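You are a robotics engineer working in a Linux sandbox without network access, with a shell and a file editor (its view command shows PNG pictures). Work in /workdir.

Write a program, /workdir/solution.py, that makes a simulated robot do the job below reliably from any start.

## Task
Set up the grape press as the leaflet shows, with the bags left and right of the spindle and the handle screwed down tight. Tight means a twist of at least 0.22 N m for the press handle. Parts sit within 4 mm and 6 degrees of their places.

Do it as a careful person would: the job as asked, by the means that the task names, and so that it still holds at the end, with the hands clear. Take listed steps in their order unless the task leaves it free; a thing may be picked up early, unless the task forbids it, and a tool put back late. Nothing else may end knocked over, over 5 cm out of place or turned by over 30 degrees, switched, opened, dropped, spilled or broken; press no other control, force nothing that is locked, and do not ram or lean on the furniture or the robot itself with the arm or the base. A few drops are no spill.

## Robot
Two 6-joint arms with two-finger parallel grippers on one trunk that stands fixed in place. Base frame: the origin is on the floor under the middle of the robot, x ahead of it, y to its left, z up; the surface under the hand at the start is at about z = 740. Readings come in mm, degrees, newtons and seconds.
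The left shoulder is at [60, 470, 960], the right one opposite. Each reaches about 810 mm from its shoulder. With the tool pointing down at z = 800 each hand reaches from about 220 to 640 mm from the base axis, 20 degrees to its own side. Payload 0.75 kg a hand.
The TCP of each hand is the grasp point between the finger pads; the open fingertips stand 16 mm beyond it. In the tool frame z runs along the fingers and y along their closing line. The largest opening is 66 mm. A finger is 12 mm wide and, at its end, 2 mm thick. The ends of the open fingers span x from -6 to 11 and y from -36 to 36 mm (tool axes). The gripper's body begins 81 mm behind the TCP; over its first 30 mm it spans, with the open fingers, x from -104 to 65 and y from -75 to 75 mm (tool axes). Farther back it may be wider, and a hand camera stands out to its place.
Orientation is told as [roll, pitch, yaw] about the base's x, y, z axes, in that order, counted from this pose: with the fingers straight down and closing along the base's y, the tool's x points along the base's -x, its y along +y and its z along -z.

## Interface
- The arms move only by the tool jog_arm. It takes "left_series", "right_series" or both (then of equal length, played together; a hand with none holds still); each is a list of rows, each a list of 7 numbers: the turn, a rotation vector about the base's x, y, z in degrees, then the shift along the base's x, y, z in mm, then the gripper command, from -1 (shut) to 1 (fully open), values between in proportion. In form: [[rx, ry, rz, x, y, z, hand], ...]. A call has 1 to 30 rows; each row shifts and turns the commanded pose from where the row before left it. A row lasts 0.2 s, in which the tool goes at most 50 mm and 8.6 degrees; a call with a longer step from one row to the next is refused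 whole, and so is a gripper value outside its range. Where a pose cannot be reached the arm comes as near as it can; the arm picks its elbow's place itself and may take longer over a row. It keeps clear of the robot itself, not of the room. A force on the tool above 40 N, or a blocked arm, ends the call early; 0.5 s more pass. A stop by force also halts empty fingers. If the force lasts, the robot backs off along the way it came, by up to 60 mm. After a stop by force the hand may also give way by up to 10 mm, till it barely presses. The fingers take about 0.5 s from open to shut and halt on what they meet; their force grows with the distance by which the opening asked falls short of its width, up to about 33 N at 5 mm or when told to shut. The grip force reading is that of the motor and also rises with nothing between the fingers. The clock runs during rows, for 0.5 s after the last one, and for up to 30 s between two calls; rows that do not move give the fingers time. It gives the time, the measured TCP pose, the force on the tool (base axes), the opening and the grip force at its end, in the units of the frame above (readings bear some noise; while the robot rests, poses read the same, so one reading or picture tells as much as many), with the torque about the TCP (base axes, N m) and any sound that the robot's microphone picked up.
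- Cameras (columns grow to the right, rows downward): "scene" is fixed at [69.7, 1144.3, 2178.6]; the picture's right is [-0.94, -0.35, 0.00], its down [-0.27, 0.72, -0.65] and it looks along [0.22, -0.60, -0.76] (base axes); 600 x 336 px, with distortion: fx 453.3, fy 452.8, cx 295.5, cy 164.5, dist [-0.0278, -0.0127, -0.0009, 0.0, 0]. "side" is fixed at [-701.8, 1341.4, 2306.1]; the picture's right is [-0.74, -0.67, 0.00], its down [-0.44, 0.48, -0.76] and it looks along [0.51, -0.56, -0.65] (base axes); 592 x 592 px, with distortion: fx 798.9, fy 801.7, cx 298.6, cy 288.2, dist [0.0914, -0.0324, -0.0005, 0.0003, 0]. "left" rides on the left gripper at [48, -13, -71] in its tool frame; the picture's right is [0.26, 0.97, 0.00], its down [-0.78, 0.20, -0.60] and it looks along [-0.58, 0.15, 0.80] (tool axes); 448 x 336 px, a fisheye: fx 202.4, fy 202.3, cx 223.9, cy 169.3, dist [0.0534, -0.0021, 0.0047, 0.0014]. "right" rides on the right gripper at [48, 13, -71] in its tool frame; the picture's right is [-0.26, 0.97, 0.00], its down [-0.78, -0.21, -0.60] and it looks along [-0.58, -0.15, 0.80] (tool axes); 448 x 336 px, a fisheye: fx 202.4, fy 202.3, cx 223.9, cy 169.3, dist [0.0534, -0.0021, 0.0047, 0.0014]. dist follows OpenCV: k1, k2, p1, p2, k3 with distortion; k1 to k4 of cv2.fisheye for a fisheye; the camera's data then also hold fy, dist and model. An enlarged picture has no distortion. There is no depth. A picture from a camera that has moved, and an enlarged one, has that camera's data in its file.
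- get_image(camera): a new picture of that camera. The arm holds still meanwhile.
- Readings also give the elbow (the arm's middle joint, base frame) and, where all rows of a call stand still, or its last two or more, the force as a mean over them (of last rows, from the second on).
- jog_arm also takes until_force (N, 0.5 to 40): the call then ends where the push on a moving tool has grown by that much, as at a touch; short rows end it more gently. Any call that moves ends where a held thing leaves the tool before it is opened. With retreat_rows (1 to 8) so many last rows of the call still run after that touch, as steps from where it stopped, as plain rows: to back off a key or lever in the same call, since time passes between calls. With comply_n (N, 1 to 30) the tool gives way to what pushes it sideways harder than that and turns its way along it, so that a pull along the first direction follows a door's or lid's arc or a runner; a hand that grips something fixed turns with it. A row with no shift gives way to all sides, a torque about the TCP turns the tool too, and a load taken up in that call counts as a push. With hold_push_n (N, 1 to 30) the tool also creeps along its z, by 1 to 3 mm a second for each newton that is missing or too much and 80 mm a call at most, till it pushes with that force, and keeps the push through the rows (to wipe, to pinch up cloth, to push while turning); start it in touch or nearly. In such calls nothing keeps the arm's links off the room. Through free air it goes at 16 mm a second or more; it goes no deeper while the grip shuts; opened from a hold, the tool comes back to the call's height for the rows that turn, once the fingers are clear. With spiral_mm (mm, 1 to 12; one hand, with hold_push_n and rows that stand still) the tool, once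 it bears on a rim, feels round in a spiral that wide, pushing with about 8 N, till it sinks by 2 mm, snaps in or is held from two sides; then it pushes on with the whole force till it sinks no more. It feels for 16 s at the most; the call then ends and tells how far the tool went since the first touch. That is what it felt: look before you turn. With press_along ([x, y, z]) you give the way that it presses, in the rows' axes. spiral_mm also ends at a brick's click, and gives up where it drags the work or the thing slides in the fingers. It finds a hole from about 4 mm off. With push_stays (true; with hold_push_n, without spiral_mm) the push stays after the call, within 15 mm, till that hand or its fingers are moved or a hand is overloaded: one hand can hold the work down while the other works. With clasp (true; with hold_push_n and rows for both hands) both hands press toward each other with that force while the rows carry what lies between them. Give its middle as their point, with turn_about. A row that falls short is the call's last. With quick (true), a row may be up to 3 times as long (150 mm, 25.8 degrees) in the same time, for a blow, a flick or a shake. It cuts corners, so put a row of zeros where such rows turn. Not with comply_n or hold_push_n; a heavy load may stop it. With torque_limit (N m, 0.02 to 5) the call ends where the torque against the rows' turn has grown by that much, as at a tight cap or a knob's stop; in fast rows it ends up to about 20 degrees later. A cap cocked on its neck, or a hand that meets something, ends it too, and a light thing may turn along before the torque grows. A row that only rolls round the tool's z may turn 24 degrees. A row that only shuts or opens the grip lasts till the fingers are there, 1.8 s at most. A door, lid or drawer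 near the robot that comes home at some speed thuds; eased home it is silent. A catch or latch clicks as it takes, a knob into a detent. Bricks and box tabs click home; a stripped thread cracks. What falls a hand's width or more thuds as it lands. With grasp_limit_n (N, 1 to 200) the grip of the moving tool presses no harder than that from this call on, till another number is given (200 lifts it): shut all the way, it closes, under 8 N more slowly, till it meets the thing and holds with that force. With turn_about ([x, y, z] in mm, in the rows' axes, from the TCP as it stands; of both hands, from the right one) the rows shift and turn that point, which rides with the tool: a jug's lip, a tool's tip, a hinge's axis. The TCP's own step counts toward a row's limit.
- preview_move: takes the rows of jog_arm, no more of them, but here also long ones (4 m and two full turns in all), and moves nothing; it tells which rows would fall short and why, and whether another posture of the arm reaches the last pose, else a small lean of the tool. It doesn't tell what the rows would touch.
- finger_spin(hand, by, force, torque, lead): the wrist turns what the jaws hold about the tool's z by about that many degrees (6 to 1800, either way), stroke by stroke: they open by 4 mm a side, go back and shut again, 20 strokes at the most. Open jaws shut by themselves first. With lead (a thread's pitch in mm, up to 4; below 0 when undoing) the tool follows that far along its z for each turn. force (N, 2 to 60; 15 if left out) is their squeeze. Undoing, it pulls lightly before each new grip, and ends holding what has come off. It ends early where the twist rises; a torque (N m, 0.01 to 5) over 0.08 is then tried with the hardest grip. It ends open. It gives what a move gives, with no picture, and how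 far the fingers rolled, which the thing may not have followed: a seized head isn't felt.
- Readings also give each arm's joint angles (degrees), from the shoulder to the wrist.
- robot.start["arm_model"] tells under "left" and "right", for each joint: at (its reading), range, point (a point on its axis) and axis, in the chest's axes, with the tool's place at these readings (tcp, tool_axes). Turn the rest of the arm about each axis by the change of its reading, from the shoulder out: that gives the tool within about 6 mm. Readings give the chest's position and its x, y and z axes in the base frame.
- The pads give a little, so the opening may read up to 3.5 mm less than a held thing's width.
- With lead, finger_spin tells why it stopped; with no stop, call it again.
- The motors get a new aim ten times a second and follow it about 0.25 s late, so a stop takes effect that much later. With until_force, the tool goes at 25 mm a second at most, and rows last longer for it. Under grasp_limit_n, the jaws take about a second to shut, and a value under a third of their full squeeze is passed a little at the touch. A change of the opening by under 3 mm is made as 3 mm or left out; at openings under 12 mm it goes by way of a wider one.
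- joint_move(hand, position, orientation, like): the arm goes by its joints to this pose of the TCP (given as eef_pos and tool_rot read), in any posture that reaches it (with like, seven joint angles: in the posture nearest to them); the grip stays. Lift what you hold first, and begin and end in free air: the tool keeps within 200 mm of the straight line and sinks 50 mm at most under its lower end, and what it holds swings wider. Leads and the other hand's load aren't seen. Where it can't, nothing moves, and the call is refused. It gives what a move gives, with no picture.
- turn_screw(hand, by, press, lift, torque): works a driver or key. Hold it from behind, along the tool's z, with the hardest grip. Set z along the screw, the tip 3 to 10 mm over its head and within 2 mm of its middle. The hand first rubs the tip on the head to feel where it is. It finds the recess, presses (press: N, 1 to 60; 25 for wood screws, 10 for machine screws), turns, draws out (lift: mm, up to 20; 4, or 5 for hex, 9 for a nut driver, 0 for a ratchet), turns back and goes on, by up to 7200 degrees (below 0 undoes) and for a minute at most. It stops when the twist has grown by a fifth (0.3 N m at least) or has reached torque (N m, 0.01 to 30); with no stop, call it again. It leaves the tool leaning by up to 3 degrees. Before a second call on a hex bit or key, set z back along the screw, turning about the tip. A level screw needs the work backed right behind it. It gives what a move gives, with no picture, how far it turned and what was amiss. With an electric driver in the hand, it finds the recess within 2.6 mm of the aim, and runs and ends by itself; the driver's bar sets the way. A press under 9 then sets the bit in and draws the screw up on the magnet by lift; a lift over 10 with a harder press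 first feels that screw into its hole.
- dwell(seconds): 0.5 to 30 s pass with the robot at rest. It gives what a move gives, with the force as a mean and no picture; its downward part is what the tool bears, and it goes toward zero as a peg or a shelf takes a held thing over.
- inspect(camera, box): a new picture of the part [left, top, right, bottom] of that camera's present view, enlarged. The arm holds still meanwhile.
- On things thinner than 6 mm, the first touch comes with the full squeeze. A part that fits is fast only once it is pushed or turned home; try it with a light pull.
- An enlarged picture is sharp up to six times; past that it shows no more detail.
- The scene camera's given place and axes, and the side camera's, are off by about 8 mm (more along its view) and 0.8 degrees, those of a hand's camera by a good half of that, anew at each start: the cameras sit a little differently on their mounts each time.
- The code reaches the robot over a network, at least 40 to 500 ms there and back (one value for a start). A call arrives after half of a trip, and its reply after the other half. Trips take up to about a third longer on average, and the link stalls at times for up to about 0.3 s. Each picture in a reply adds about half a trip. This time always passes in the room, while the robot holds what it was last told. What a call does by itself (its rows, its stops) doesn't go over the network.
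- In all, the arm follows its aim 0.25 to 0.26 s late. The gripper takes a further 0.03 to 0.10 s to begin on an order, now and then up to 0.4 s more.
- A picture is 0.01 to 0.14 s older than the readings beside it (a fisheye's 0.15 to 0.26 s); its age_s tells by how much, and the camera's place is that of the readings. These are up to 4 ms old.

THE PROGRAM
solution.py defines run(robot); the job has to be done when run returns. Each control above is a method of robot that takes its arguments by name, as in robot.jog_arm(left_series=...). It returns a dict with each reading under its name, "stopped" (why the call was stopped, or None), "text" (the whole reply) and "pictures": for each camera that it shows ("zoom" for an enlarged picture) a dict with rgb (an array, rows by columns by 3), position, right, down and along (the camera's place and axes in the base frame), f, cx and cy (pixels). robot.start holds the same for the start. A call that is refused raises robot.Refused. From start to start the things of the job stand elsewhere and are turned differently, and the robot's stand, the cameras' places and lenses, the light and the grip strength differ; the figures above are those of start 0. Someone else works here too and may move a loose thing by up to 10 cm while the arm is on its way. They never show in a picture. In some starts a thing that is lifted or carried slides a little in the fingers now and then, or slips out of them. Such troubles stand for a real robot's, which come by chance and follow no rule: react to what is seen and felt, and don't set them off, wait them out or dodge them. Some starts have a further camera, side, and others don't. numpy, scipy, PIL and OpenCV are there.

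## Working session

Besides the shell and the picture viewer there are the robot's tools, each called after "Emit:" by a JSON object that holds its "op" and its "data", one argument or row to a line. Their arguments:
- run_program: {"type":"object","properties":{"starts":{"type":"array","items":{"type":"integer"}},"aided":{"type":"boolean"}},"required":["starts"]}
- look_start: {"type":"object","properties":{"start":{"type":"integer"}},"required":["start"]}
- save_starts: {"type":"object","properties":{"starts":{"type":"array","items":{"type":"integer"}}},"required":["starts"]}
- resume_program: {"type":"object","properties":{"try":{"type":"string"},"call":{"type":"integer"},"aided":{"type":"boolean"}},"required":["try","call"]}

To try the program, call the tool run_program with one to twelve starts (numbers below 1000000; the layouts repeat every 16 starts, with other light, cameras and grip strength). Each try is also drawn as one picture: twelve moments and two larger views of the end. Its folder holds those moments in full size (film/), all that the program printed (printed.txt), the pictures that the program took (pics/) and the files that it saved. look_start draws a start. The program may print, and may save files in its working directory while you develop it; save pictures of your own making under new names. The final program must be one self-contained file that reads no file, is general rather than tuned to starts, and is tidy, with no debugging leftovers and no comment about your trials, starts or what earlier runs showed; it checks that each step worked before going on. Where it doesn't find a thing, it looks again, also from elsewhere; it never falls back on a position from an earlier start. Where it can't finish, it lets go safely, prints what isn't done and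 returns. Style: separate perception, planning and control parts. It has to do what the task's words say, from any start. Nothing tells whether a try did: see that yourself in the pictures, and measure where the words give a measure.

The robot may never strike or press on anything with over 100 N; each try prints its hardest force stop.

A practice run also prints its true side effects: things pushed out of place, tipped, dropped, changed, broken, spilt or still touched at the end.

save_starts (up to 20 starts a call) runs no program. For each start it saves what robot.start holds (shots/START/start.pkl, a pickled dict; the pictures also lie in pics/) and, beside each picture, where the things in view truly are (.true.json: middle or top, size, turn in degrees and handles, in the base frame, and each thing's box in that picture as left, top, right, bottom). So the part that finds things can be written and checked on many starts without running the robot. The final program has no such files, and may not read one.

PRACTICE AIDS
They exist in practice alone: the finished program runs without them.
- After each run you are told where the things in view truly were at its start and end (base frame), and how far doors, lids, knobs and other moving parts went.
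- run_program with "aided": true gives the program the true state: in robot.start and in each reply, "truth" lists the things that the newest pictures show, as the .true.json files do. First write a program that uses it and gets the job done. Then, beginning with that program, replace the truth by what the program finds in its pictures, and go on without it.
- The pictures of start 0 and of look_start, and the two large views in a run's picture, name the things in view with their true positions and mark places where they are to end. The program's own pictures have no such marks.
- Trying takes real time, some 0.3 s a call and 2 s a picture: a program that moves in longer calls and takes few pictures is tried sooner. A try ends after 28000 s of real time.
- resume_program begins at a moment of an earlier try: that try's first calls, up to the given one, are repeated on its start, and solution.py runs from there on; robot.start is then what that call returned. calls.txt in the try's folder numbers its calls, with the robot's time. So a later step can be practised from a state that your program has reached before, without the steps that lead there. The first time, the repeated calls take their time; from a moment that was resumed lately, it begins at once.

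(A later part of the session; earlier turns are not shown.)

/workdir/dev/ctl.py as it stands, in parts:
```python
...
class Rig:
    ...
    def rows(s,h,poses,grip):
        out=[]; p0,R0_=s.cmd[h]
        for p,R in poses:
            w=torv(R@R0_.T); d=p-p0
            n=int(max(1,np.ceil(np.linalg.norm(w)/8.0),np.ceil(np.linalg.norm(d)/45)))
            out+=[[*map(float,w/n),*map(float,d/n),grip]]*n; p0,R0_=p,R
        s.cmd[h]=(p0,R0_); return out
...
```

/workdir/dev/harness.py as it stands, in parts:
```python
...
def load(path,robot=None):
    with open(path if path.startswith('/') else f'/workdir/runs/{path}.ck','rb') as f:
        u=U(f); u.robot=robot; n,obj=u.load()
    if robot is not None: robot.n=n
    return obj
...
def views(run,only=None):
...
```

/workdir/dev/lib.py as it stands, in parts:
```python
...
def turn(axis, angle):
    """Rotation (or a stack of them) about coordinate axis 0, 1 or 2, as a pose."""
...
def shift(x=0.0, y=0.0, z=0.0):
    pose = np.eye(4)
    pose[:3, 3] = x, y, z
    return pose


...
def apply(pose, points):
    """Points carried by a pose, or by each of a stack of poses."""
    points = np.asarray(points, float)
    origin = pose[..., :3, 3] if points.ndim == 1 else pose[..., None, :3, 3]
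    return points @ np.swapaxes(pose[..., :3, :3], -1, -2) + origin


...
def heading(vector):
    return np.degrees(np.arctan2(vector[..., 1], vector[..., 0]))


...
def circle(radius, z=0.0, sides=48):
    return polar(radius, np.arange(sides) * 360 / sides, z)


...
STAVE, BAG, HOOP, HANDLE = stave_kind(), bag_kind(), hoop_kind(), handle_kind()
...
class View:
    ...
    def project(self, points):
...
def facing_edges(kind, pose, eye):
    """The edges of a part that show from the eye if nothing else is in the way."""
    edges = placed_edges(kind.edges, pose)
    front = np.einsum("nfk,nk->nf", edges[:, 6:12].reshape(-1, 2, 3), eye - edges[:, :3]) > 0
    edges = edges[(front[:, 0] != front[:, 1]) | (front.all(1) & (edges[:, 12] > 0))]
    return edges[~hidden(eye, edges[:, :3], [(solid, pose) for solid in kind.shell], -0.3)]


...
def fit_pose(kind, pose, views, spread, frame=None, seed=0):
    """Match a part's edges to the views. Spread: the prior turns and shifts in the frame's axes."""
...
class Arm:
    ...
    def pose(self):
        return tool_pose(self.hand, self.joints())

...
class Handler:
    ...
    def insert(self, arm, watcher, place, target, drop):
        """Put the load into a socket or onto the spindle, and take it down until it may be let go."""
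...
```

Emit:
{"op": "run_program", "data": {
  "starts": [160,163,166,167,168,169,175,161],
  "aided": true
}}

```text
start 160: the program ran to its end; ended at 583 s after 358 calls; force stops 0; side effects: none; picture: runs/045_start160/film.png
truly, at the start (base frame, mm): oak stave middle [365.0, 394.0, 803.0], turned -98.0 degrees; oak stave middle [359.0, 350.0, 803.0], turned -98.0 degrees; oak stave middle [353.0, 307.0, 803.0], turned -98.0 degrees; oak stave middle [346.0, 263.0, 803.0], turned -98.0 degrees; oak stave middle [444.0, 383.0, 803.0], turned -98.0 degrees; oak stave middle [438.0, 339.0, 803.0], turned -98.0 degrees; oak stave middle [432.0, 295.0, 803.0], turned -98.0 degrees; oak stave middle [426.0, 252.0, 803.0], turned -98.0 degrees; iron hoop middle [693.0, -330.0, 751.0], turned 89.0 degrees; grape bag middle [441.0, -168.0, 775.0], turned -67.0 degrees; grape bag middle [603.0, -175.0, 775.0], turned 83.0 degrees; pressing board middle [421.0, -392.0, 755.0], turned -180.0 degrees; spacer block middle [649.0, 244.0, 752.0], turned 40.0 degrees; spacer block middle [545.0, 233.0, 752.0], turned -142.0 degrees; thrust washer middle [612.0, 401.0, 744.0], turned -2.0 degrees; press handle middle [329.0, -53.0, 753.0], turned -107.0 degrees
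truly, at the end (base frame, mm): oak stave middle [365.0, 394.0, 803.0], turned -98.0 degrees; oak stave middle [359.0, 350.0, 803.0], turned -98.0 degrees; oak stave middle [353.0, 307.0, 803.0], turned -98.0 degrees; oak stave middle [346.0, 263.0, 803.0], turned -98.0 degrees; oak stave middle [444.0, 383.0, 803.0], turned -98.0 degrees; oak stave middle [438.0, 339.0, 803.0], turned -98.0 degrees; oak stave middle [432.0, 295.0, 803.0], turned -98.0 degrees; oak stave middle [426.0, 252.0, 803.0], turned -98.0 degrees; iron hoop middle [693.0, -330.0, 751.0], turned 89.0 degrees; grape bag middle [510.0, 80.0, 815.0], turned 90.0 degrees; grape bag middle [509.0, 21.0, 815.0], turned -90.0 degrees; pressing board middle [421.0, -392.0, 755.0], turned -180.0 degrees; spacer block middle [649.0, 244.0, 752.0], turned 40.0 degrees; spacer block middle [545.0, 233.0, 752.0], turned -142.0 degrees; thrust washer middle [612.0, 401.0, 744.0], turned -2.0 degrees; press handle middle [329.0, -53.0, 753.0], turned -107.0 degrees
wall 966 cpu 119 MB 223 {'jog_arm': (142, 492), 'joint_move': (2, 2), 'preview_move': (56, 104), 'dwell': (70, 107), 'get_image': (18, 26), 'inspect': (70, 98)}

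start 163: the program ran to its end; ended at 647 s after 389 calls; force stops 0; side effects: none; picture: runs/045_start163/film.png
truly, at the start (base frame, mm): oak stave middle [449.0, 324.0, 803.0], turned -110.0 degrees; oak stave middle [434.0, 283.0, 803.0], turned -110.0 degrees; oak stave middle [419.0, 242.0, 803.0], turned -110.0 degrees; oak stave middle [404.0, 200.0, 803.0], turned -110.0 degrees; oak stave middle [524.0, 297.0, 803.0], turned -110.0 degrees; oak stave middle [509.0, 256.0, 803.0], turned -110.0 degrees; oak stave middle [495.0, 215.0, 803.0], turned -110.0 degrees; oak stave middle [480.0, 173.0, 803.0], turned -110.0 degrees; iron hoop middle [613.0, -365.0, 751.0], turned 67.0 degrees; grape bag middle [407.0, -260.0, 775.0], turned 139.0 degrees; grape bag middle [617.0, -200.0, 775.0], turned -102.0 degrees; pressing board middle [419.0, -460.0, 755.0], turned 103.0 degrees; spacer block middle [636.0, 239.0, 752.0], turned -120.0 degrees; spacer block middle [426.0, 465.0, 752.0], turned -48.0 degrees; thrust washer middle [645.0, 379.0, 744.0], turned 27.0 degrees; press handle middle [375.0, -54.0, 753.0], turned 84.0 degrees
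truly, at the end (base frame, mm): oak stave middle [449.0, 324.0, 803.0], turned -110.0 degrees; oak stave middle [434.0, 283.0, 803.0], turned -110.0 degrees; oak stave middle [419.0, 242.0, 803.0], turned -110.0 degrees; oak stave middle [404.0, 200.0, 803.0], turned -110.0 degrees; oak stave middle [524.0, 297.0, 803.0], turned -110.0 degrees; oak stave middle [509.0, 256.0, 803.0], turned -110.0 degrees; oak stave middle [495.0, 215.0, 803.0], turned -110.0 degrees; oak stave middle [480.0, 173.0, 803.0], turned -110.0 degrees; iron hoop middle [613.0, -365.0, 751.0], turned 67.0 degrees; grape bag middle [558.0, 31.0, 815.0], turned 90.0 degrees; grape bag middle [560.0, -32.0, 815.0], turned -91.0 degrees; pressing board middle [419.0, -460.0, 755.0], turned 103.0 degrees; spacer block middle [636.0, 239.0, 752.0], turned -120.0 degrees; spacer block middle [426.0, 465.0, 752.0], turned -48.0 degrees; thrust washer middle [645.0, 379.0, 744.0], turned 27.0 degrees; press handle middle [375.0, -54.0, 753.0], turned 84.0 degrees
wall 1020 cpu 126 MB 237 {'jog_arm': (160, 509), 'joint_move': (6, 5), 'preview_move': (59, 115), 'dwell': (76, 116), 'get_image': (20, 30), 'inspect': (68, 98)

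start 166: the program ran to its end; ended at 618 s after 359 calls; force stops 0; side effects: none; picture: runs/045_start166/film.png
truly, at the start (base frame, mm): oak stave middle [399.0, 322.0, 803.0], turned -74.0 degrees; oak stave middle [411.0, 280.0, 803.0], turned -74.0 degrees; oak stave middle [423.0, 238.0, 803.0], turned -74.0 degrees; oak stave middle [436.0, 195.0, 803.0], turned -74.0 degrees; oak stave middle [476.0, 344.0, 803.0], turned -74.0 degrees; oak stave middle [488.0, 302.0, 803.0], turned -74.0 degrees; oak stave middle [500.0, 260.0, 803.0], turned -74.0 degrees; oak stave middle [512.0, 217.0, 803.0], turned -74.0 degrees; iron hoop middle [696.0, -322.0, 751.0], turned -169.0 degrees; grape bag middle [526.0, -248.0, 775.0], turned -157.0 degrees; grape bag middle [637.0, -156.0, 775.0], turned 91.0 degrees; pressing board middle [482.0, -430.0, 755.0], turned -108.0 degrees; spacer block middle [541.0, 442.0, 752.0], turned -177.0 degrees; spacer block middle [759.0, 335.0, 752.0], turned -153.0 degrees; thrust washer middle [657.0, 191.0, 744.0], turned -31.0 degrees; press handle middle [382.0, -64.0, 753.0], turned -100.0 degrees
truly, at the end (base frame, mm): oak stave middle [399.0, 322.0, 803.0], turned -74.0 degrees; oak stave middle [411.0, 280.0, 803.0], turned -74.0 degrees; oak stave middle [423.0, 238.0, 803.0], turned -74.0 degrees; oak stave middle [436.0, 195.0, 803.0], turned -74.0 degrees; oak stave middle [476.0, 344.0, 803.0], turned -74.0 degrees; oak stave middle [488.0, 302.0, 803.0], turned -74.0 degrees; oak stave middle [500.0, 260.0, 803.0], turned -74.0 degrees; oak stave middle [512.0, 217.0, 803.0], turned -74.0 degrees; iron hoop middle [696.0, -322.0, 751.0], turned -169.0 degrees; grape bag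 middle [560.0, 31.0, 815.0], turned 89.0 degrees; grape bag middle [562.0, -31.0, 815.0], turned -89.0 degrees; pressing board middle [482.0, -430.0, 755.0], turned -108.0 degrees; spacer block middle [541.0, 442.0, 752.0], turned -177.0 degrees; spacer block middle [759.0, 335.0, 752.0], turned -153.0 degrees; thrust washer middle [657.0, 191.0, 744.0], turned -31.0 degrees; press handle middle [382.0, -64.0, 753.0], turned -100.0 degrees
wall 954 cpu 111 MB 220 {'jog_arm': (144, 477), 'joint_move': (2, 2), 'preview_move': (55, 108), 'dwell': (70, 102), 'get_image': (18, 28), 'inspect': (70, 104)

start 167: the program ran to its end; ended at 487 s after 324 calls; force stops 0; side effects: none; picture: runs/045_start167/film.png
truly, at the start (base frame, mm): oak stave middle [421.0, 269.0, 803.0], turned -88.0 degrees; oak stave middle [423.0, 225.0, 803.0], turned -88.0 degrees; oak stave middle [424.0, 181.0, 803.0], turned -88.0 degrees; oak stave middle [425.0, 137.0, 803.0], turned -88.0 degrees; oak stave middle [501.0, 272.0, 803.0], turned -88.0 degrees; oak stave middle [503.0, 228.0, 803.0], turned -88.0 degrees; oak stave middle [504.0, 184.0, 803.0], turned -88.0 degrees; oak stave middle [505.0, 140.0, 803.0], turned -88.0 degrees; iron hoop middle [682.0, -533.0, 751.0], turned 8.0 degrees; grape bag middle [494.0, -293.0, 775.0], turned -168.0 degrees; grape bag middle [654.0, -280.0, 775.0], turned -63.0 degrees; pressing board middle [464.0, -514.0, 755.0], turned -111.0 degrees; spacer block middle [599.0, 67.0, 752.0], turned 81.0 degrees; spacer block middle [625.0, 176.0, 752.0], turned 4.0 degrees; thrust washer middle [371.0, 65.0, 744.0], turned 22.0 degrees; press handle middle [384.0, -218.0, 753.0], turned -79.0 degrees
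truly, at the end (base frame, mm): oak stave middle [421.0, 269.0, 803.0], turned -88.0 degrees; oak stave middle [423.0, 225.0, 803.0], turned -88.0 degrees; oak stave middle [424.0, 181.0, 803.0], turned -88.0 degrees; oak stave middle [425.0, 137.0, 803.0], turned -88.0 degrees; oak stave middle [501.0, 272.0, 803.0], turned -88.0 degrees; oak stave middle [503.0, 228.0, 803.0], turned -88.0 degrees; oak stave middle [504.0, 184.0, 803.0], turned -88.0 degrees; oak stave middle [505.0, 140.0, 803.0], turned -88.0 degrees; iron hoop middle [682.0, -533.0, 751.0], turned 8.0 degrees; grape bag middle [561.0, -70.0, 815.0], turned 90.0 degrees; grape bag middle [561.0, -129.0, 815.0], turned -90.0 degrees; pressing board middle [464.0, -514.0, 755.0], turned -111.0 degrees; spacer block middle [599.0, 67.0, 752.0], turned 81.0 degrees; spacer block middle [625.0, 176.0, 752.0], turned 4.0 degrees; thrust washer middle [371.0, 65.0, 744.0], turned 22.0 degrees; press handle middle [384.0, -218.0, 753.0], turned -79.0 degrees
wall 785 cpu 50 MB 223 {'jog_arm': (127, 446), 'joint_move': (2, 2), 'preview_move': (50, 59), 'dwell': (65, 95), 'get_image': (18, 27), 'inspect': (62, 89)}

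start 168: the program ran to its end; ended at 558 s after 343 calls; force stops 0; side effects: none; picture: runs/045_start168/film.png
truly, at the start (base frame, mm): oak stave middle [477.0, 205.0, 803.0], turned -91.0 degrees; oak stave middle [476.0, 161.0, 803.0], turned -91.0 degrees; oak stave middle [476.0, 117.0, 803.0], turned -91.0 degrees; oak stave middle [475.0, 73.0, 803.0], turned -91.0 degrees; oak stave middle [557.0, 204.0, 803.0], turned -91.0 degrees; oak stave middle [556.0, 160.0, 803.0], turned -91.0 degrees; oak stave middle [556.0, 116.0, 803.0], turned -91.0 degrees; oak stave middle [555.0, 72.0, 803.0], turned -91.0 degrees; iron hoop middle [630.0, -452.0, 751.0], turned -138.0 degrees; grape bag middle [349.0, -374.0, 775.0], turned 174.0 degrees; grape bag middle [508.0, -252.0, 775.0], turned -86.0 degrees; pressing board middle [398.0, -540.0, 755.0], turned -15.0 degrees; spacer block middle [690.0, 223.0, 752.0], turned -59.0 degrees; spacer block middle [592.0, 390.0, 752.0], turned -40.0 degrees; thrust washer middle [543.0, 310.0, 744.0], turned -38.0 degrees; press handle middle [320.0, -57.0, 753.0], turned -79.0 degrees
truly, at the end (base frame, mm): oak stave middle [477.0, 205.0, 803.0], turned -91.0 degrees; oak stave middle [476.0, 161.0, 803.0], turned -91.0 degrees; oak stave middle [476.0, 117.0, 803.0], turned -91.0 degrees; oak stave middle [475.0, 73.0, 803.0], turned -91.0 degrees; oak stave middle [557.0, 204.0, 803.0], turned -91.0 degrees; oak stave middle [556.0, 160.0, 803.0], turned -91.0 degrees; oak stave middle [556.0, 116.0, 803.0], turned -91.0 degrees; oak stave middle [555.0, 72.0, 803.0], turned -91.0 degrees; iron hoop middle [630.0, -452.0, 751.0], turned -138.0 degrees; grape bag middle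 [511.0, -70.0, 815.0], turned 89.0 degrees; grape bag middle [509.0, -129.0, 815.0], turned -90.0 degrees; pressing board middle [398.0, -540.0, 755.0], turned -15.0 degrees; spacer block middle [690.0, 223.0, 752.0], turned -59.0 degrees; spacer block middle [592.0, 390.0, 752.0], turned -40.0 degrees; thrust washer middle [543.0, 310.0, 744.0], turned -38.0 degrees; press handle middle [320.0, -57.0, 753.0], turned -79.0 degrees
wall 885 cpu 59 MB 211 {'jog_arm': (138, 472), 'joint_move': (2, 2), 'preview_move': (51, 80), 'dwell': (68, 117), 'get_image': (18, 28), 'inspect': (66, 104)}

start 169: the program ran to its end; ended at 486 s after 344 calls; force stops 0; side effects: none; picture: runs/045_start169/film.png
truly, at the start (base frame, mm): oak stave middle [338.0, 201.0, 803.0], turned -91.0 degrees; oak stave middle [337.0, 157.0, 803.0], turned -91.0 degrees; oak stave middle [335.0, 113.0, 803.0], turned -91.0 degrees; oak stave middle [334.0, 69.0, 803.0], turned -91.0 degrees; oak stave middle [418.0, 199.0, 803.0], turned -91.0 degrees; oak stave middle [417.0, 155.0, 803.0], turned -91.0 degrees; oak stave middle [415.0, 111.0, 803.0], turned -91.0 degrees; oak stave middle [414.0, 67.0, 803.0], turned -91.0 degrees; iron hoop middle [612.0, -571.0, 751.0], turned -156.0 degrees; grape bag middle [433.0, -377.0, 775.0], turned 127.0 degrees; grape bag middle [545.0, -377.0, 775.0], turned -16.0 degrees; pressing board middle [406.0, -519.0, 755.0], turned -78.0 degrees; spacer block middle [625.0, 249.0, 752.0], turned 61.0 degrees; spacer block middle [400.0, 281.0, 752.0], turned -90.0 degrees; thrust washer middle [559.0, 107.0, 744.0], turned -54.0 degrees; press handle middle [311.0, -102.0, 753.0], turned 99.0 degrees
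truly, at the end (base frame, mm): oak stave middle [338.0, 201.0, 803.0], turned -91.0 degrees; oak stave middle [337.0, 157.0, 803.0], turned -91.0 degrees; oak stave middle [335.0, 113.0, 803.0], turned -91.0 degrees; oak stave middle [334.0, 69.0, 803.0], turned -91.0 degrees; oak stave middle [418.0, 199.0, 803.0], turned -91.0 degrees; oak stave middle [417.0, 155.0, 803.0], turned -91.0 degrees; oak stave middle [415.0, 111.0, 803.0], turned -91.0 degrees; oak stave middle [414.0, 67.0, 803.0], turned -91.0 degrees; iron hoop middle [612.0, -571.0, 751.0], turned -156.0 degrees; grape bag middle [509.0, -180.0, 815.0], turned -90.0 degrees; grape bag middle [510.0, -119.0, 815.0], turned 89.0 degrees; pressing board middle [406.0, -519.0, 755.0], turned -78.0 degrees; spacer block middle [625.0, 249.0, 752.0], turned 61.0 degrees; spacer block middle [400.0, 281.0, 752.0], turned -90.0 degrees; thrust washer middle [559.0, 107.0, 744.0], turned -54.0 degrees; press handle middle [311.0, -102.0, 753.0], turned 99.0 degrees
wall 794 cpu 37 MB 202 {'jog_arm': (136, 454), 'joint_move': (4, 4), 'preview_move': (53, 47), 'dwell': (69, 114), 'get_image': (19, 28), 'inspect': (63, 100)}

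start 175: the program ran to its end; ended at 746 s after 380 calls; force stops 0; side effects: none; picture: runs/045_start175/film.png
truly, at the start (base frame, mm): oak stave middle [488.0, 219.0, 803.0], turned -86.0 degrees; oak stave middle [491.0, 175.0, 803.0], turned -86.0 degrees; oak stave middle [494.0, 131.0, 803.0], turned -86.0 degrees; oak stave middle [497.0, 87.0, 803.0], turned -86.0 degrees; oak stave middle [568.0, 224.0, 803.0], turned -86.0 degrees; oak stave middle [571.0, 180.0, 803.0], turned -86.0 degrees; oak stave middle [574.0, 136.0, 803.0], turned -86.0 degrees; oak stave middle [577.0, 92.0, 803.0], turned -86.0 degrees; iron hoop middle [726.0, -470.0, 751.0], turned 20.0 degrees; grape bag middle [442.0, -331.0, 775.0], turned -130.0 degrees; grape bag middle [658.0, -293.0, 775.0], turned -139.0 degrees; pressing board middle [468.0, -482.0, 755.0], turned -132.0 degrees; spacer block middle [444.0, 318.0, 752.0], turned 116.0 degrees; spacer block middle [675.0, 371.0, 752.0], turned -12.0 degrees; thrust washer middle [744.0, 246.0, 744.0], turned 151.0 degrees; press handle middle [332.0, -139.0, 753.0], turned -123.0 degrees
truly, at the end (base frame, mm): oak stave middle [488.0, 219.0, 803.0], turned -86.0 degrees; oak stave middle [491.0, 175.0, 803.0], turned -86.0 degrees; oak stave middle [494.0, 131.0, 803.0], turned -86.0 degrees; oak stave middle [497.0, 87.0, 803.0], turned -86.0 degrees; oak stave middle [568.0, 224.0, 803.0], turned -86.0 degrees; oak stave middle [571.0, 180.0, 803.0], turned -86.0 degrees; oak stave middle [574.0, 136.0, 803.0], turned -86.0 degrees; oak stave middle [577.0, 92.0, 803.0], turned -86.0 degrees; iron hoop middle [726.0, -470.0, 751.0], turned 20.0 degrees; grape bag middle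 [560.0, -69.0, 815.0], turned 91.0 degrees; grape bag middle [581.0, -316.0, 763.0], turned 88.0 degrees; pressing board middle [468.0, -482.0, 755.0], turned -132.0 degrees; spacer block middle [444.0, 318.0, 752.0], turned 116.0 degrees; spacer block middle [675.0, 371.0, 752.0], turned -12.0 degrees; thrust washer middle [744.0, 246.0, 744.0], turned 151.0 degrees; press handle middle [332.0, -139.0, 753.0], turned -123.0 degrees
wall 1132 cpu 244 MB 226 {'jog_arm': (143, 467), 'joint_move': (10, 8), 'preview_move': (66, 171), 'dwell': (83, 109), 'get_image': (25, 33), 'inspect': (53, 75

start 161: the program ran to its end; ended at 507 s after 305 calls; force stops 0; side effects: none; picture: runs/045_start161/film.png
truly, at the start (base frame, mm): oak stave middle [392.0, 286.0, 803.0], turned -92.0 degrees; oak stave middle [390.0, 242.0, 803.0], turned -92.0 degrees; oak stave middle [389.0, 198.0, 803.0], turned -92.0 degrees; oak stave middle [387.0, 154.0, 803.0], turned -92.0 degrees; oak stave middle [471.0, 283.0, 803.0], turned -92.0 degrees; oak stave middle [470.0, 239.0, 803.0], turned -92.0 degrees; oak stave middle [469.0, 195.0, 803.0], turned -92.0 degrees; oak stave middle [467.0, 151.0, 803.0], turned -92.0 degrees; iron hoop middle [725.0, -402.0, 751.0], turned 172.0 degrees; grape bag middle [354.0, -190.0, 775.0], turned -178.0 degrees; grape bag middle [598.0, -249.0, 775.0], turned 102.0 degrees; pressing board middle [514.0, -387.0, 755.0], turned 119.0 degrees; spacer block middle [637.0, 177.0, 752.0], turned 138.0 degrees; spacer block middle [600.0, 324.0, 752.0], turned -142.0 degrees; thrust washer middle [403.0, 398.0, 744.0], turned 90.0 degrees; press handle middle [368.0, 7.0, 753.0], turned -105.0 degrees
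truly, at the end (base frame, mm): oak stave middle [392.0, 286.0, 803.0], turned -92.0 degrees; oak stave middle [390.0, 242.0, 803.0], turned -92.0 degrees; oak stave middle [389.0, 198.0, 803.0], turned -92.0 degrees; oak stave middle [387.0, 154.0, 803.0], turned -92.0 degrees; oak stave middle [471.0, 283.0, 803.0], turned -92.0 degrees; oak stave middle [470.0, 239.0, 803.0], turned -92.0 degrees; oak stave middle [469.0, 195.0, 803.0], turned -92.0 degrees; oak stave middle [467.0, 151.0, 803.0], turned -92.0 degrees; iron hoop middle [725.0, -402.0, 751.0], turned 172.0 degrees; grape bag middle [559.0, -81.0, 815.0], turned -90.0 degrees; grape bag middle [561.0, -19.0, 815.0], turned 88.0 degrees; pressing board middle [514.0, -387.0, 755.0], turned 119.0 degrees; spacer block middle [637.0, 177.0, 752.0], turned 138.0 degrees; spacer block middle [600.0, 324.0, 752.0], turned -142.0 degrees; thrust washer middle [403.0, 398.0, 744.0], turned 90.0 degrees; press handle middle [368.0, 7.0, 753.0], turned -105.0 degrees
wall 760 cpu 49 MB 214 {'jog_arm': (116, 406), 'joint_move': (2, 2), 'preview_move': (49, 63), 'dwell': (62, 107), 'get_image': (18, 28), 'inspect': (58, 97)}
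```

```bash
cd /workdir; for d in runs/045_*; do echo "== $d"; grep -E "slide call|miss|Trouble|Error|STOPPED|SOUND|GiveUp" $d/log.txt | cut -c1-130; done; echo; tail -50 runs/045_start175/log.txt | cut -c1-170
```

```text
== runs/045_start160
   miss 0.2 0.1
   miss 1.7 0.3
== runs/045_start161
   miss 1.3 0.7
   miss 1.4 0.5
== runs/045_start163
   STOPPED 197 stopped in row 8 (right hand): the held thing left the tool; the commanded pose is now the measured one
Trouble: the right arm stopped in row 8 (right hand): the held thing left the tool; the commanded pose is now the measured one.
   miss 1.3 0.1
   STOPPED 309 stopped in row 5 (right hand): the held thing left the tool; the commanded pose is now the measured one
Trouble the right arm stopped in row 5 (right hand): the held thing left the tool; the commanded pose is now the measured one
   miss 2.2 1.0
== runs/045_start166
   miss 0.7 0.4
   miss 1.7 0.7
== runs/045_start167
   miss 1.2 0.1
   miss 4.3 0.2
slide call 291 right tilt 25 pad [ -2. -19.  61.] gap 11 out 1.5 cost 1.2
   miss 1.0 0.0
== runs/045_start168
   miss 3.2 0.1
slide call 236 right tilt 30 pad [-2. 19. 55.] gap 11 out 0.0 cost 0.9
   miss 1.8 0.8
   miss 3.7 0.9
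slide call 308 right tilt 20 pad [ -1. -14.  61.] gap 11 out 1.5 cost 0.9
   miss 1.7 0.3
== runs/045_start169
Trouble: the bag is not where it was.
   miss 0.8 1.0
   miss 5.6 0.1
slide call 315 right tilt 15 pad [ -2. -19.  54.] gap 11 out 0.0 cost 1.0
   miss 1.8 0.4
== runs/045_start175
   miss 0.4 0.3
   STOPPED 256 stopped in row 7 (right hand): the held thing left the tool; the commanded pose is now the measured one
Trouble the right arm stopped in row 7 (right hand): the held thing left the tool; the commanded pose is now the measured one
Trouble: the bag is not where it was.
Trouble: the bag is not where it was.
Trouble: the bag is not where it was.
Trouble: the bag is not where it was.
Trouble: the bag is not where it was.
Trouble: the bag is not where it was.
    raise GiveUp(reason)
lib.GiveUp: the bag is not where it was

   regain left 0 astray 1.9
   regain right 0 astray 2.0
   sync right [ 0.  -0.  -0.   0.1 -0.   0.1]
   again bag share 0.31 n 66 d [-22.7  29.   -0. ] [  -0.    -0.  -155.1] err None doubt [0.  0.  0.8 0.4 0.7 0. ]
bag call 288 right tilt 15 w 43 drop 0 cost 3.1 True
   close bag share 0.26 n 43 d [-1.8 -0.6 -0.4] [ 0.  -0.  -0.4] err [-12.6  11.3  11.6  90. ] doubt [0.4 0.4 0.7 0.3 0.4 0.9]
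Trouble: the bag is not where it was.
   regain left 0 astray 2.3
   regain right 0 astray 1.4
   sync left [-0.  -0.   0.  -0.1  0.   0. ]
   base check [[-0.2 -0.  -0.2  0.1  0.  -0.3]
 [-0.  -0.   0.1 -0.5  0.5 -0.5]
 [ 0.1  0.1 -0.   0.1 -0.8 -0.2]]
   sync right [-0.   0.  -0.   0.5  0.3 -0.8]
   again bag share 0.38 n 77 d [-0.3  1.3 -0. ] [ 0.   0.  -2.8] err None doubt [0.  0.  1.3 0.4 0.8 0. ]
bag call 322 right tilt 0 w 45 drop 0 cost 0.5 False
   close bag share 0.25 n 39 d [ 4.6  1.3 -0.3] [ 0.   0.  -0.6] err [-6.6 14.5 11.7 90. ] doubt [0.4 0.4 0.8 0.5 0.4 0.8]
Trouble: the bag is not where it was.
   regain left 0 astray 1.0
   regain right 0 astray 2.2
   sync right [ 0.  -0.  -0.   0.1  0.1  0.2]
   again bag share 0.33 n 140 d [-0.6 -2.3  0. ] [-0.  -0.   4.3] err None doubt [0.  0.  0.4 0.3 0.5 0. ]
bag call 342 right tilt 0 w 45 drop 0 cost 0.5 False
   close bag share 0.22 n 50 d [-2.4 -5.  -0.5] [-0.  -0.  -0.1] err [-14.1   5.9  11.5  90. ] doubt [0.4 0.4 0.6 0.2 0.4 0.8]
Trouble: the bag is not where it was.
   regain left 0 astray 1.4
   regain right 0 astray 2.5
   sync right [-0.   0.   0.   0.1  0.1 -0.3]
   again bag share 0.39 n 81 d [ 0.7  1.4 -0. ] [ 0.   0.  -2.7] err None doubt [0.  0.  1.3 0.3 0.8 0. ]
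bag call 358 right tilt 20 w 45 drop 0 cost 1.0 False
   close bag share 0.20 n 33 d [2.6 0.1 0.2] [-0. -0. -2.] err [-8.5 12.4 12.2 90. ] doubt [0.4 0.4 0.7 0.4 0.4 0.9]
Trouble: the bag is not where it was.
   regain left 0 astray 1.4
   regain right 0 astray 1.4
   sync right [ 0.  -0.   0.   0.   0.   0.1]
   again bag share 0.33 n 62 d [-0.2  2.1  0. ] [-0.   0.  -2.2] err None doubt [0.  0.  1.3 0.4 0.8 0. ]
bag call 374 right tilt 25 w 45 drop 0 cost 1.0 False
   close bag share 0.33 n 83 d [-4.7 -6.1  0.4] [-0.1 -0.   0.4] err [-15.9   8.4  12.4  90. ] doubt [0.3 0.3 0.6 0.2 0.2 0.8]
Trouble: the bag is not where it was.
Traceback (most recent call last):
  File "/workdir/dev/exp.py", line 10, in session
    try: yield H.Proxy(robot)
         ^^^^^^^^^^^^^^^^^^^^
  File "solution.py", line 13, in run
    a.done.append(c.persist(a.try_to_install,attempts=6)); a.carries=a.failures=0
                  ~~~~~~~~~^^^^^^^^^^^^^^^^^^^^^^^^^^^^^
  File "/workdir/dev/lib.py", line 1693, in persist
    raise GiveUp(reason)
lib.GiveUp: the bag is not where it was
wall 1132 cpu 244 MB 226 {'jog_arm': (143, 467), 'joint_move': (10, 8), 'preview_move': (66, 171), 'dwell': (83, 109), 'get_image': (25, 33), 'inspect': (53, 75)}
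```

View /workdir/runs/045_start175/film.png

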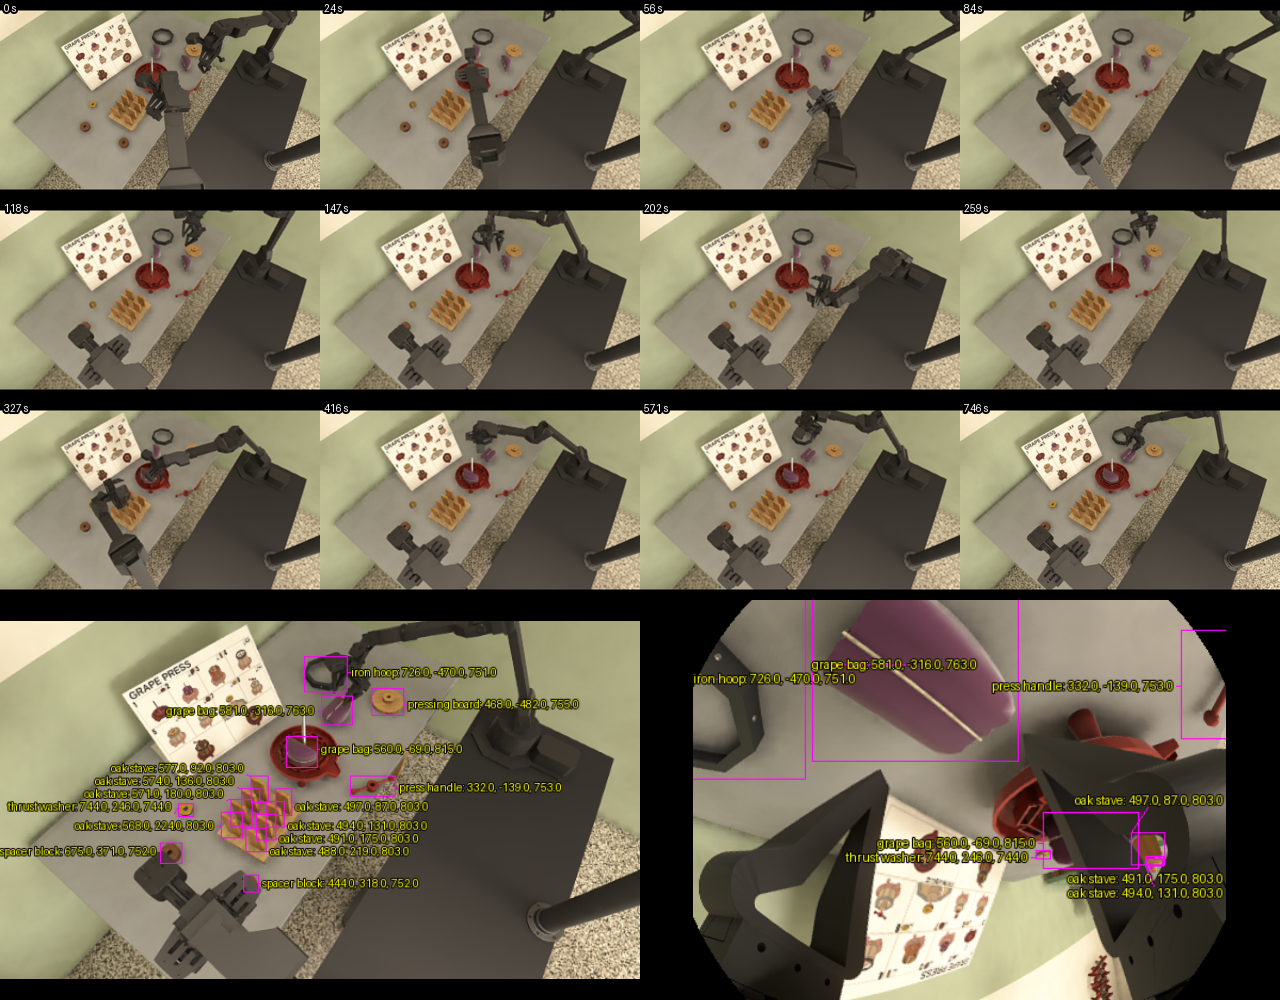

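```bash
cd /workdir; grep -n -B12 -A12 "STOPPED 256" runs/045_start175/log.txt | cut -c1-200; sed -n '250,260p' runs/045_start175/calls.txt | cut -c1-200; echo; grep -h -B3 "left the tool; the commanded pose is now the measured one$" runs/04[045]_*/log.txt | grep -v "^Trouble" | cut -c1-100 | head -90
```

```text
22-   anchor left share 0.78 n 443 d [0.4 0.4 0.1] [-0.2 -0.1 -0. ] err None doubt [0.1 0.  0.1 0.1 0.3 0.1]
23-   held bag share 0.67 n 254 d [-0.7  1.4 -1. ] [ 1.4  0.9 -0.1] err [-4.1  1.3  1.5  4. ] doubt [0.4 0.2 0.3 0.2 0.3 0.3]
24-   let go at [-0.1 -0.9  2.9]
25-   anchor right share 0.95 n 785 d [ 0.6  0.5 -0.6] [ 0.  -0.1  0. ] err None doubt [0.1 0.1 0.1 0.1 0.1 0.1]
26-   placed bag share 0.76 n 155 d [0.1 0.3 0. ] [0.  0.  0.3] err [-4.3  2.2  0.   0. ] doubt [0.  0.  0.2 0.3 0.3 0.1]
27-   miss 0.4 0.3
28-The bag sits 0.4 mm and 0.3 degrees from its place.
29-bag call 238 right tilt 25 w 43 drop 4 cost 2.8 True
30-   close bag share 0.92 n 154 d [-0.8  2.  -2. ] [ 0.1 -0.1 -2.9] err [-4.3  1.7 -2.   0. ] doubt [0.4 0.4 0.3 0.2 0.2 0.4]
31-   close bag share 0.93 n 151 d [-0.2 -0.2  0.6] [-0.  -0.1 -0.1] err [-4.5  1.5 -1.4  0. ] doubt [0.4 0.4 0.3 0.2 0.2 0.4]
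32-   at grasp [-0.1  1.1 -0.4]
33-   shut 45.2 for 42.5 [-0.1  1.  -0.8]
34:   STOPPED 256 stopped in row 7 (right hand): the held thing left the tool; the commanded pose is now the measured one
35-Trouble the right arm stopped in row 7 (right hand): the held thing left the tool; the commanded pose is now the measured one
36-   regain left 0 astray 3.2
37-   regain right 0 astray 7.9
38-   sync left [-0.1 -0.1 -0.1 -0.  -0.1  0. ]
39-   sync right [-0.3  0.3 -0.1 -0.7 -1.  -5.1]
40-   again bag share 0.37 n 83 d [-56.3 -40.6   0. ] [ 0.   0.  90.2] err None doubt [0.  0.  0.9 0.4 0.7 0. ]
41-bag call 271 right tilt 15 w 43 drop 0 cost 1.7 True
42-   close bag share 0.27 n 46 d [ -8.1 -15.2  -0.5] [0.1 0.  7.9] err [  3.8 -32.3  11.5  90. ] doubt [0.8 0.7 1.4 0.5 0.7 1.5]
43-Trouble: the bag is not where it was.
44-   regain left 0 astray 1.9
45-   regain right 0 astray 2.0
46-   sync right [ 0.  -0.  -0.   0.1 -0.   0.1]
250 393.2 s jog_arm
251 394.6 s jog_arm
252 396.2 s jog_arm
253 396.7 s preview_move
254 399.4 s jog_arm
255 399.5 s preview_move
256 402.0 s jog_arm
257 403.6 s dwell
258 404.4 s jog_arm
259 406.1 s dwell
260 407.4 s jog_arm

   close spacer share 0.87 n 257 d [ 0.1 -0.3  0.1] [-0.1 -0.1  0.1] err [ 4.7  1.2 -1.7  0. ] doubt
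   at grasp [ 0.1 -0.2  0.1]
   shut 48.9 for 52 [ 0.6  0.4 -0.6]
   STOPPED 958 stopped in row 5 (left hand): the held thing left the tool; the commanded pose is now
--
   close bag share 0.78 n 98 d [-0.2  0.2  0. ] [0. 0. 0.] err [ 1.8  5.9 -3.1  0. ] doubt [0.4 0.4 
   at grasp [2.1 0.7 2.1]
   shut 45.1 for 45.4 [3.5 1.1 2.9]
   STOPPED 281 stopped in row 5 (right hand): the held thing left the tool; the commanded pose is no
--
   close hoop share 0.76 n 145 d [-0.6  0.4 -0.1] [0.1 0.1 0.2] err [3.2 6.4 0.2 0. ] doubt [0.2 0.2
   at grasp [-0.5  0.1 -0. ]
   shut 12.5 for 13.5 [-0.2  0.2 -0.3]
   STOPPED 907 stopped in row 5 (right hand): the held thing left the tool; the commanded pose is no
--
   close bag share 0.78 n 174 d [-0.4 -0.3 -0.2] [-0.   0.   0.1] err [-2.6  1.6 -2.4  0. ] doubt [0
   at grasp [ 0.9  0.5 -0.5]
   shut 45.1 for 45.4 [ 1.1  0.4 -0.8]
   STOPPED 194 stopped in row 5 (right hand): the held thing left the tool; the commanded pose is no
--
    sweep -57 got -57.0 open 10.6 [-0.02, 0.4, 0.36] [15.1, -18.2, -1.7] [-0.  -1.8 -1.2] 
    sweep -52 got -54.0 open 10.9 [-0.01, 0.37, 0.4] [20.1, -22.0, -1.1] [-0.3 -3.  -0.4] 
    sweep -47 got -49.2 open 10.4 [-0.32, 0.02, 0.23] [10.7, -12.7, 0.8] [-1.8 -3.   4. ] 
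   STOPPED 1333 stopped in row 2 (left hand): the held thing left the tool; the commanded pose is no
--
   close handle share 0.78 n 309 d [-0.1  0.  -0.2] [ 0.1 -0.   0. ] err [ 1.7 -0.7 -1.8  0. ] doubt
   at grasp [ 0.9 -0.6 -0. ]
   shut 32.0 for 34 [ 1.2 -0.2 -0.2]
   STOPPED 1136 stopped in row 5 (right hand): the held thing left the tool; the commanded pose is n
--
   close board share 0.85 n 263 d [-0.2 -0.  -0.2] [0.  0.1 0.2] err [ 0.2  1.5 -2.   0. ] doubt [0.
   at grasp [-0.9 -0.1  0.1]
   shut 38.9 for 40 [ 0.2 -0.1  0.3]
   STOPPED 894 stopped in row 8 (right hand): the held thing left the tool; the commanded pose is no
--
   close spacer share 0.88 n 263 d [ 0.1 -0.3 -0.2] [-0.1 -0.   0.6] err [-2.2 -1.8  1.1  0. ] doubt
   at grasp [0.1 0.2 0.1]
   shut 50.4 for 52 [-0.   0.2 -0.6]
   STOPPED 977 stopped in row 6 (left hand): the held thing left the tool; the commanded pose is now
--
   close hoop share 0.87 n 246 d [-0.1 -0.1  0. ] [-0.2 -0.1 -0.1] err [ 9.3  1.  -3.5  0. ] doubt [
   at grasp [ 0.1  0.5 -0. ]
   shut 11.0 for 13.5 [-0.1  0.6 -0. ]
   STOPPED 886 stopped in row 5 (right hand): the held thing left the tool; the commanded pose is no
--
   close bag share 0.88 n 130 d [ 0.1 -0.1  1.2] [ 0.   0.  -0.1] err [-5.1 -2.8 -3.5  0. ] doubt [0
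   at grasp [-0.6  1.   0. ]
   shut 45.2 for 42.5 [-0.6  1.4 -0.1]
   STOPPED 251 stopped in row 5 (right hand): the held thing left the tool; the commanded pose is no
--
   close bag share 0.71 n 178 d [-0.3 -0.2 -1.7] [-0.   0.8 -0.3] err [ 1.8 -0.2 -0.1  0. ] doubt [0
   at grasp [-0.3  1.  -1. ]
   shut 44.5 for 42.5 [-1.1  0.3 -1.3]
   STOPPED 320 stopped in row 6 (left hand): the held thing left the tool; the commanded pose is now
--
   close bag share 0.84 n 194 d [ 0.1 -0.5  0.4] [-0.1 -0.1  0.1] err [-1.7  1.3 -2.5  0. ] doubt [0
   at grasp [1.  0.3 0.2]
   shut 45.2 for 45.4 [ 0.4  0.2 -0.9]
   STOPPED 197 stopped in row 8 (right hand): the held thing left the tool; the commanded pose is no
--
   close bag share 0.78 n 219 d [ 0.2 -0.5 -0.3] [-0.1 -0.1 -0. ] err [ 0.1  0.3 -2.8  0. ] doubt [0
   at grasp [-0.3 -0.3 -0.8]
   shut 44.6 for 42.5 [-0.7 -0.2 -0.9]
   STOPPED 309 stopped in row 5 (right hand): the held thing left the tool; the commanded pose is no
--
   close bag share 0.93 n 151 d [-0.2 -0.2  0.6] [-0.  -0.1 -0.1] err [-4.5  1.5 -1.4  0. ] doubt [0
   at grasp [-0.1  1.1 -0.4]
   shut 45.2 for 42.5 [-0.1  1.  -0.8]
   STOPPED 256 stopped in row 7 (right hand): the held thing left the tool; the commanded pose is no
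```

```bash
cd /workdir; cat > /tmp/l1.py <<'E'
import sys; sys.path.insert(0,'/workdir/dev')
from exp import *
V=[d for d in H.views('045_start175',only=range(257,400))]
print([(d['n'],d['hand'],d['view'].rgb.shape[:2],d['view'].fisheye is not None) for d in V])
ims=[cv2.resize(d['view'].rgb,(448,336)) if d['view'].fisheye is not None else cv2.copyMakeBorder(cv2.resize(d['view'].rgb,(336,336)),0,0,56,56,0) for d in V[:6]]
cv2.imwrite('view/lying.png',np.vstack([np.hstack(ims[:3]),np.hstack(ims[3:6])])[:,:,::-1])
E
python3 /tmp/l1.py; ls runs/045_start175; grep -n "truth" -r dev/harness.py | head -3
```

```text
[(271, 'right', (336, 448), True), (278, 'right', (448, 448), False), (288, 'right', (336, 448), True), (294, 'right', (448, 448), False), (304, 'left', (448, 448), False), (309, 'left', (448, 448), False), (313, 'left', (448, 448), False), (322, 'right', (336, 448), True), (328, 'right', (448, 448), False), (338, 'right', (336, 448), True), (342, 'right', (336, 448), True), (348, 'right', (448, 448), False), (358, 'right', (336, 448), True), (364, 'right', (448, 448), False), (374, 'right', (336, 448), True), (380, 'right', (448, 448), False)]
calls.txt
film
film.png
fits.pk
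glides.pk
log.txt
pics
printed.txt
solution.py
survey.ck
views.pk
7:    def __init__(s,robot,n=0): s._r=robot; s.n=n; s.Refused=robot.Refused; s.start=robot.start; s.truth=robot.start.get('truth'); s.time=0
13:            if r.get('truth'): s.truth=r['truth']
50:        t=min([t for t in ROBOT[0].truth or [] if word in t['name']],key=lambda t:np.linalg.norm(m-t['centre']),default=None)
```

View /workdir/view/lying.png

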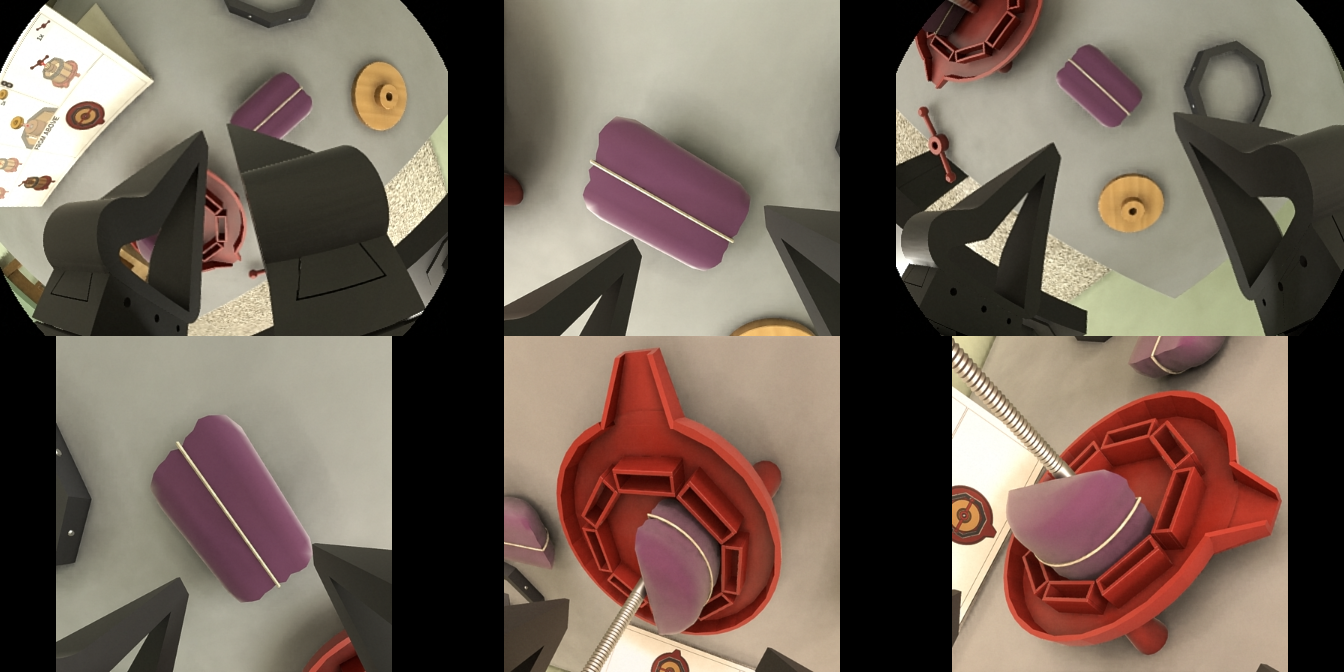

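```bash
cd /workdir; cat > /tmp/l2.py <<'E'
import sys; sys.path.insert(0,'/workdir/dev')
from exp import *
V=[d for d in H.views('045_start175',only=range(257,400))]
u=H.U(open('runs/045_start175/fits.pk','rb')); u.robot=None; F=u.load(); print(F[-1]['truth'])
LIES=[shift(x=35,z=23)@turn(1,-90)@turn(2,s) for s in (0,180)]
mid=shift(581-4.3,-316+2.2,740)
def best(views,yaws):
    out=[]
    for yaw in yaws:
        for k,lie in enumerate(LIES):
            p=mid@turn(2,yaw)@lie
            f=fit_pose(BAG,p,views,[2,2,6,4,4,1],shift(*apply(p,BAG.middle)))
            out.append((round(f.share,2),int(f.count),yaw,k,apply(f.pose,BAG.middle).round(1),round(heading(-f.pose[:3,2]))))
    return out
r=sorted(best([V[3]['view']],range(0,360,15)),key=lambda t:-t[0])[:5]; print(*r,sep='\n'); y=r[0][5]
for d in V:
    if d['hand']=='right': print(d['n'],d['view'].fisheye is not None,[o[:2] for o in best([d['view']],(y,y+180))])
E
python3 /tmp/l2.py
```

```text
{'name': 'grape bag', 'centre': [581.0, -316.0, 763.0], 'size': [46.0, 107.0, 70.0], 'yaw': 88.0, 'tilt': 90, 'foot_top_z': [740.0, 786.0]}
(np.float64(0.82), 205, 180, 1, array([ 576.1, -314.2,  760.6]), 178)
(np.float64(0.81), 203, 165, 1, array([ 576.1, -314.3,  760.5]), 178)
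(np.float64(0.76), 192, 0, 1, array([ 576.6, -314.4,  761.1]), -2)
(np.float64(0.56), 142, 345, 1, array([ 576.8, -314.1,  761.4]), -4)
(np.float64(0.55), 136, 195, 1, array([ 576.7, -314.1,  761.6]), -180)
271 True [(np.float64(0.7), 159), (np.float64(0.8), 154), (np.float64(0.72), 167), (np.float64(0.77), 151)]
278 False [(np.float64(0.5), 158), (np.float64(0.79), 203), (np.float64(0.51), 163), (np.float64(0.77), 197)]
288 True [(np.float64(0.63), 211), (np.float64(0.86), 224), (np.float64(0.57), 186), (np.float64(0.64), 166)]
294 False [(np.float64(0.42), 136), (np.float64(0.82), 204), (np.float64(0.47), 150), (np.float64(0.77), 194)]
322 True [(np.float64(0.63), 211), (np.float64(0.73), 190), (np.float64(0.58), 196), (np.float64(0.76), 210)]
328 False [(np.float64(0.5), 151), (np.float64(0.77), 184), (np.float64(0.47), 144), (np.float64(0.8), 188)]
338 True [(np.float64(0.6), 199), (np.float64(0.8), 206), (np.float64(0.62), 209), (np.float64(0.65), 169)]
342 True [(np.float64(0.6), 203), (np.float64(0.76), 198), (np.float64(0.62), 199), (np.float64(0.64), 167)]
348 False [(np.float64(0.39), 124), (np.float64(0.79), 211), (np.float64(0.33), 105), (np.float64(0.77), 204)]
358 True [(np.float64(0.64), 205), (np.float64(0.75), 208), (np.float64(0.57), 187), (np.float64(0.75), 209)]
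364 False [(np.float64(0.49), 149), (np.float64(0.75), 172), (np.float64(0.49), 144), (np.float64(0.8), 181)]
374 True [(np.float64(0.65), 218), (np.float64(0.65), 182), (np.float64(0.6), 204), (np.float64(0.71), 184)]
380 False [(np.float64(0.3), 92), (np.float64(0.73), 205), (np.float64(0.32), 93), (np.float64(0.59), 166)]
```

```bash
cd /workdir; cat > /tmp/l3.py <<'E'
import sys; sys.path.insert(0,'/workdir/dev')
from exp import *
V={d['n']:d['view'] for d in H.views('045_start175',only=range(257,400))}
LIES=[shift(x=35,z=23)@turn(1,-90)@turn(2,s) for s in (0,180)]
mid=shift(581-4.3,-316+2.2,740); rows=[]
for yaw in (178,-2):
    row=[]
    for n in (278,328,364):
        v=V[n]; p=mid@turn(2,yaw)@LIES[1]
        f=fit_pose(BAG,p,[v],[2,2,6,4,4,1],shift(*apply(p,BAG.middle)))
        px=v.project(facing_edges(BAG,f.pose,v.eye)[:,:3]); c=(px.min(0)+px.max(0))/2; k=1.7
        im=cv2.warpAffine(v.rgb,np.float32([[k,0,240-k*c[0]],[0,k,240-k*c[1]]]),(480,480),flags=cv2.INTER_CUBIC)
        for q in (px-c)*k+240: cv2.circle(im,tuple(int(x*16) for x in q),14,(0,255,0),-1,shift=4)
        row.append(im)
    rows.append(np.hstack(row))
cv2.imwrite('view/lying.png',np.vstack(rows)[:,:,::-1])
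E
python3 /tmp/l3.py
```

```text
(no output)
```

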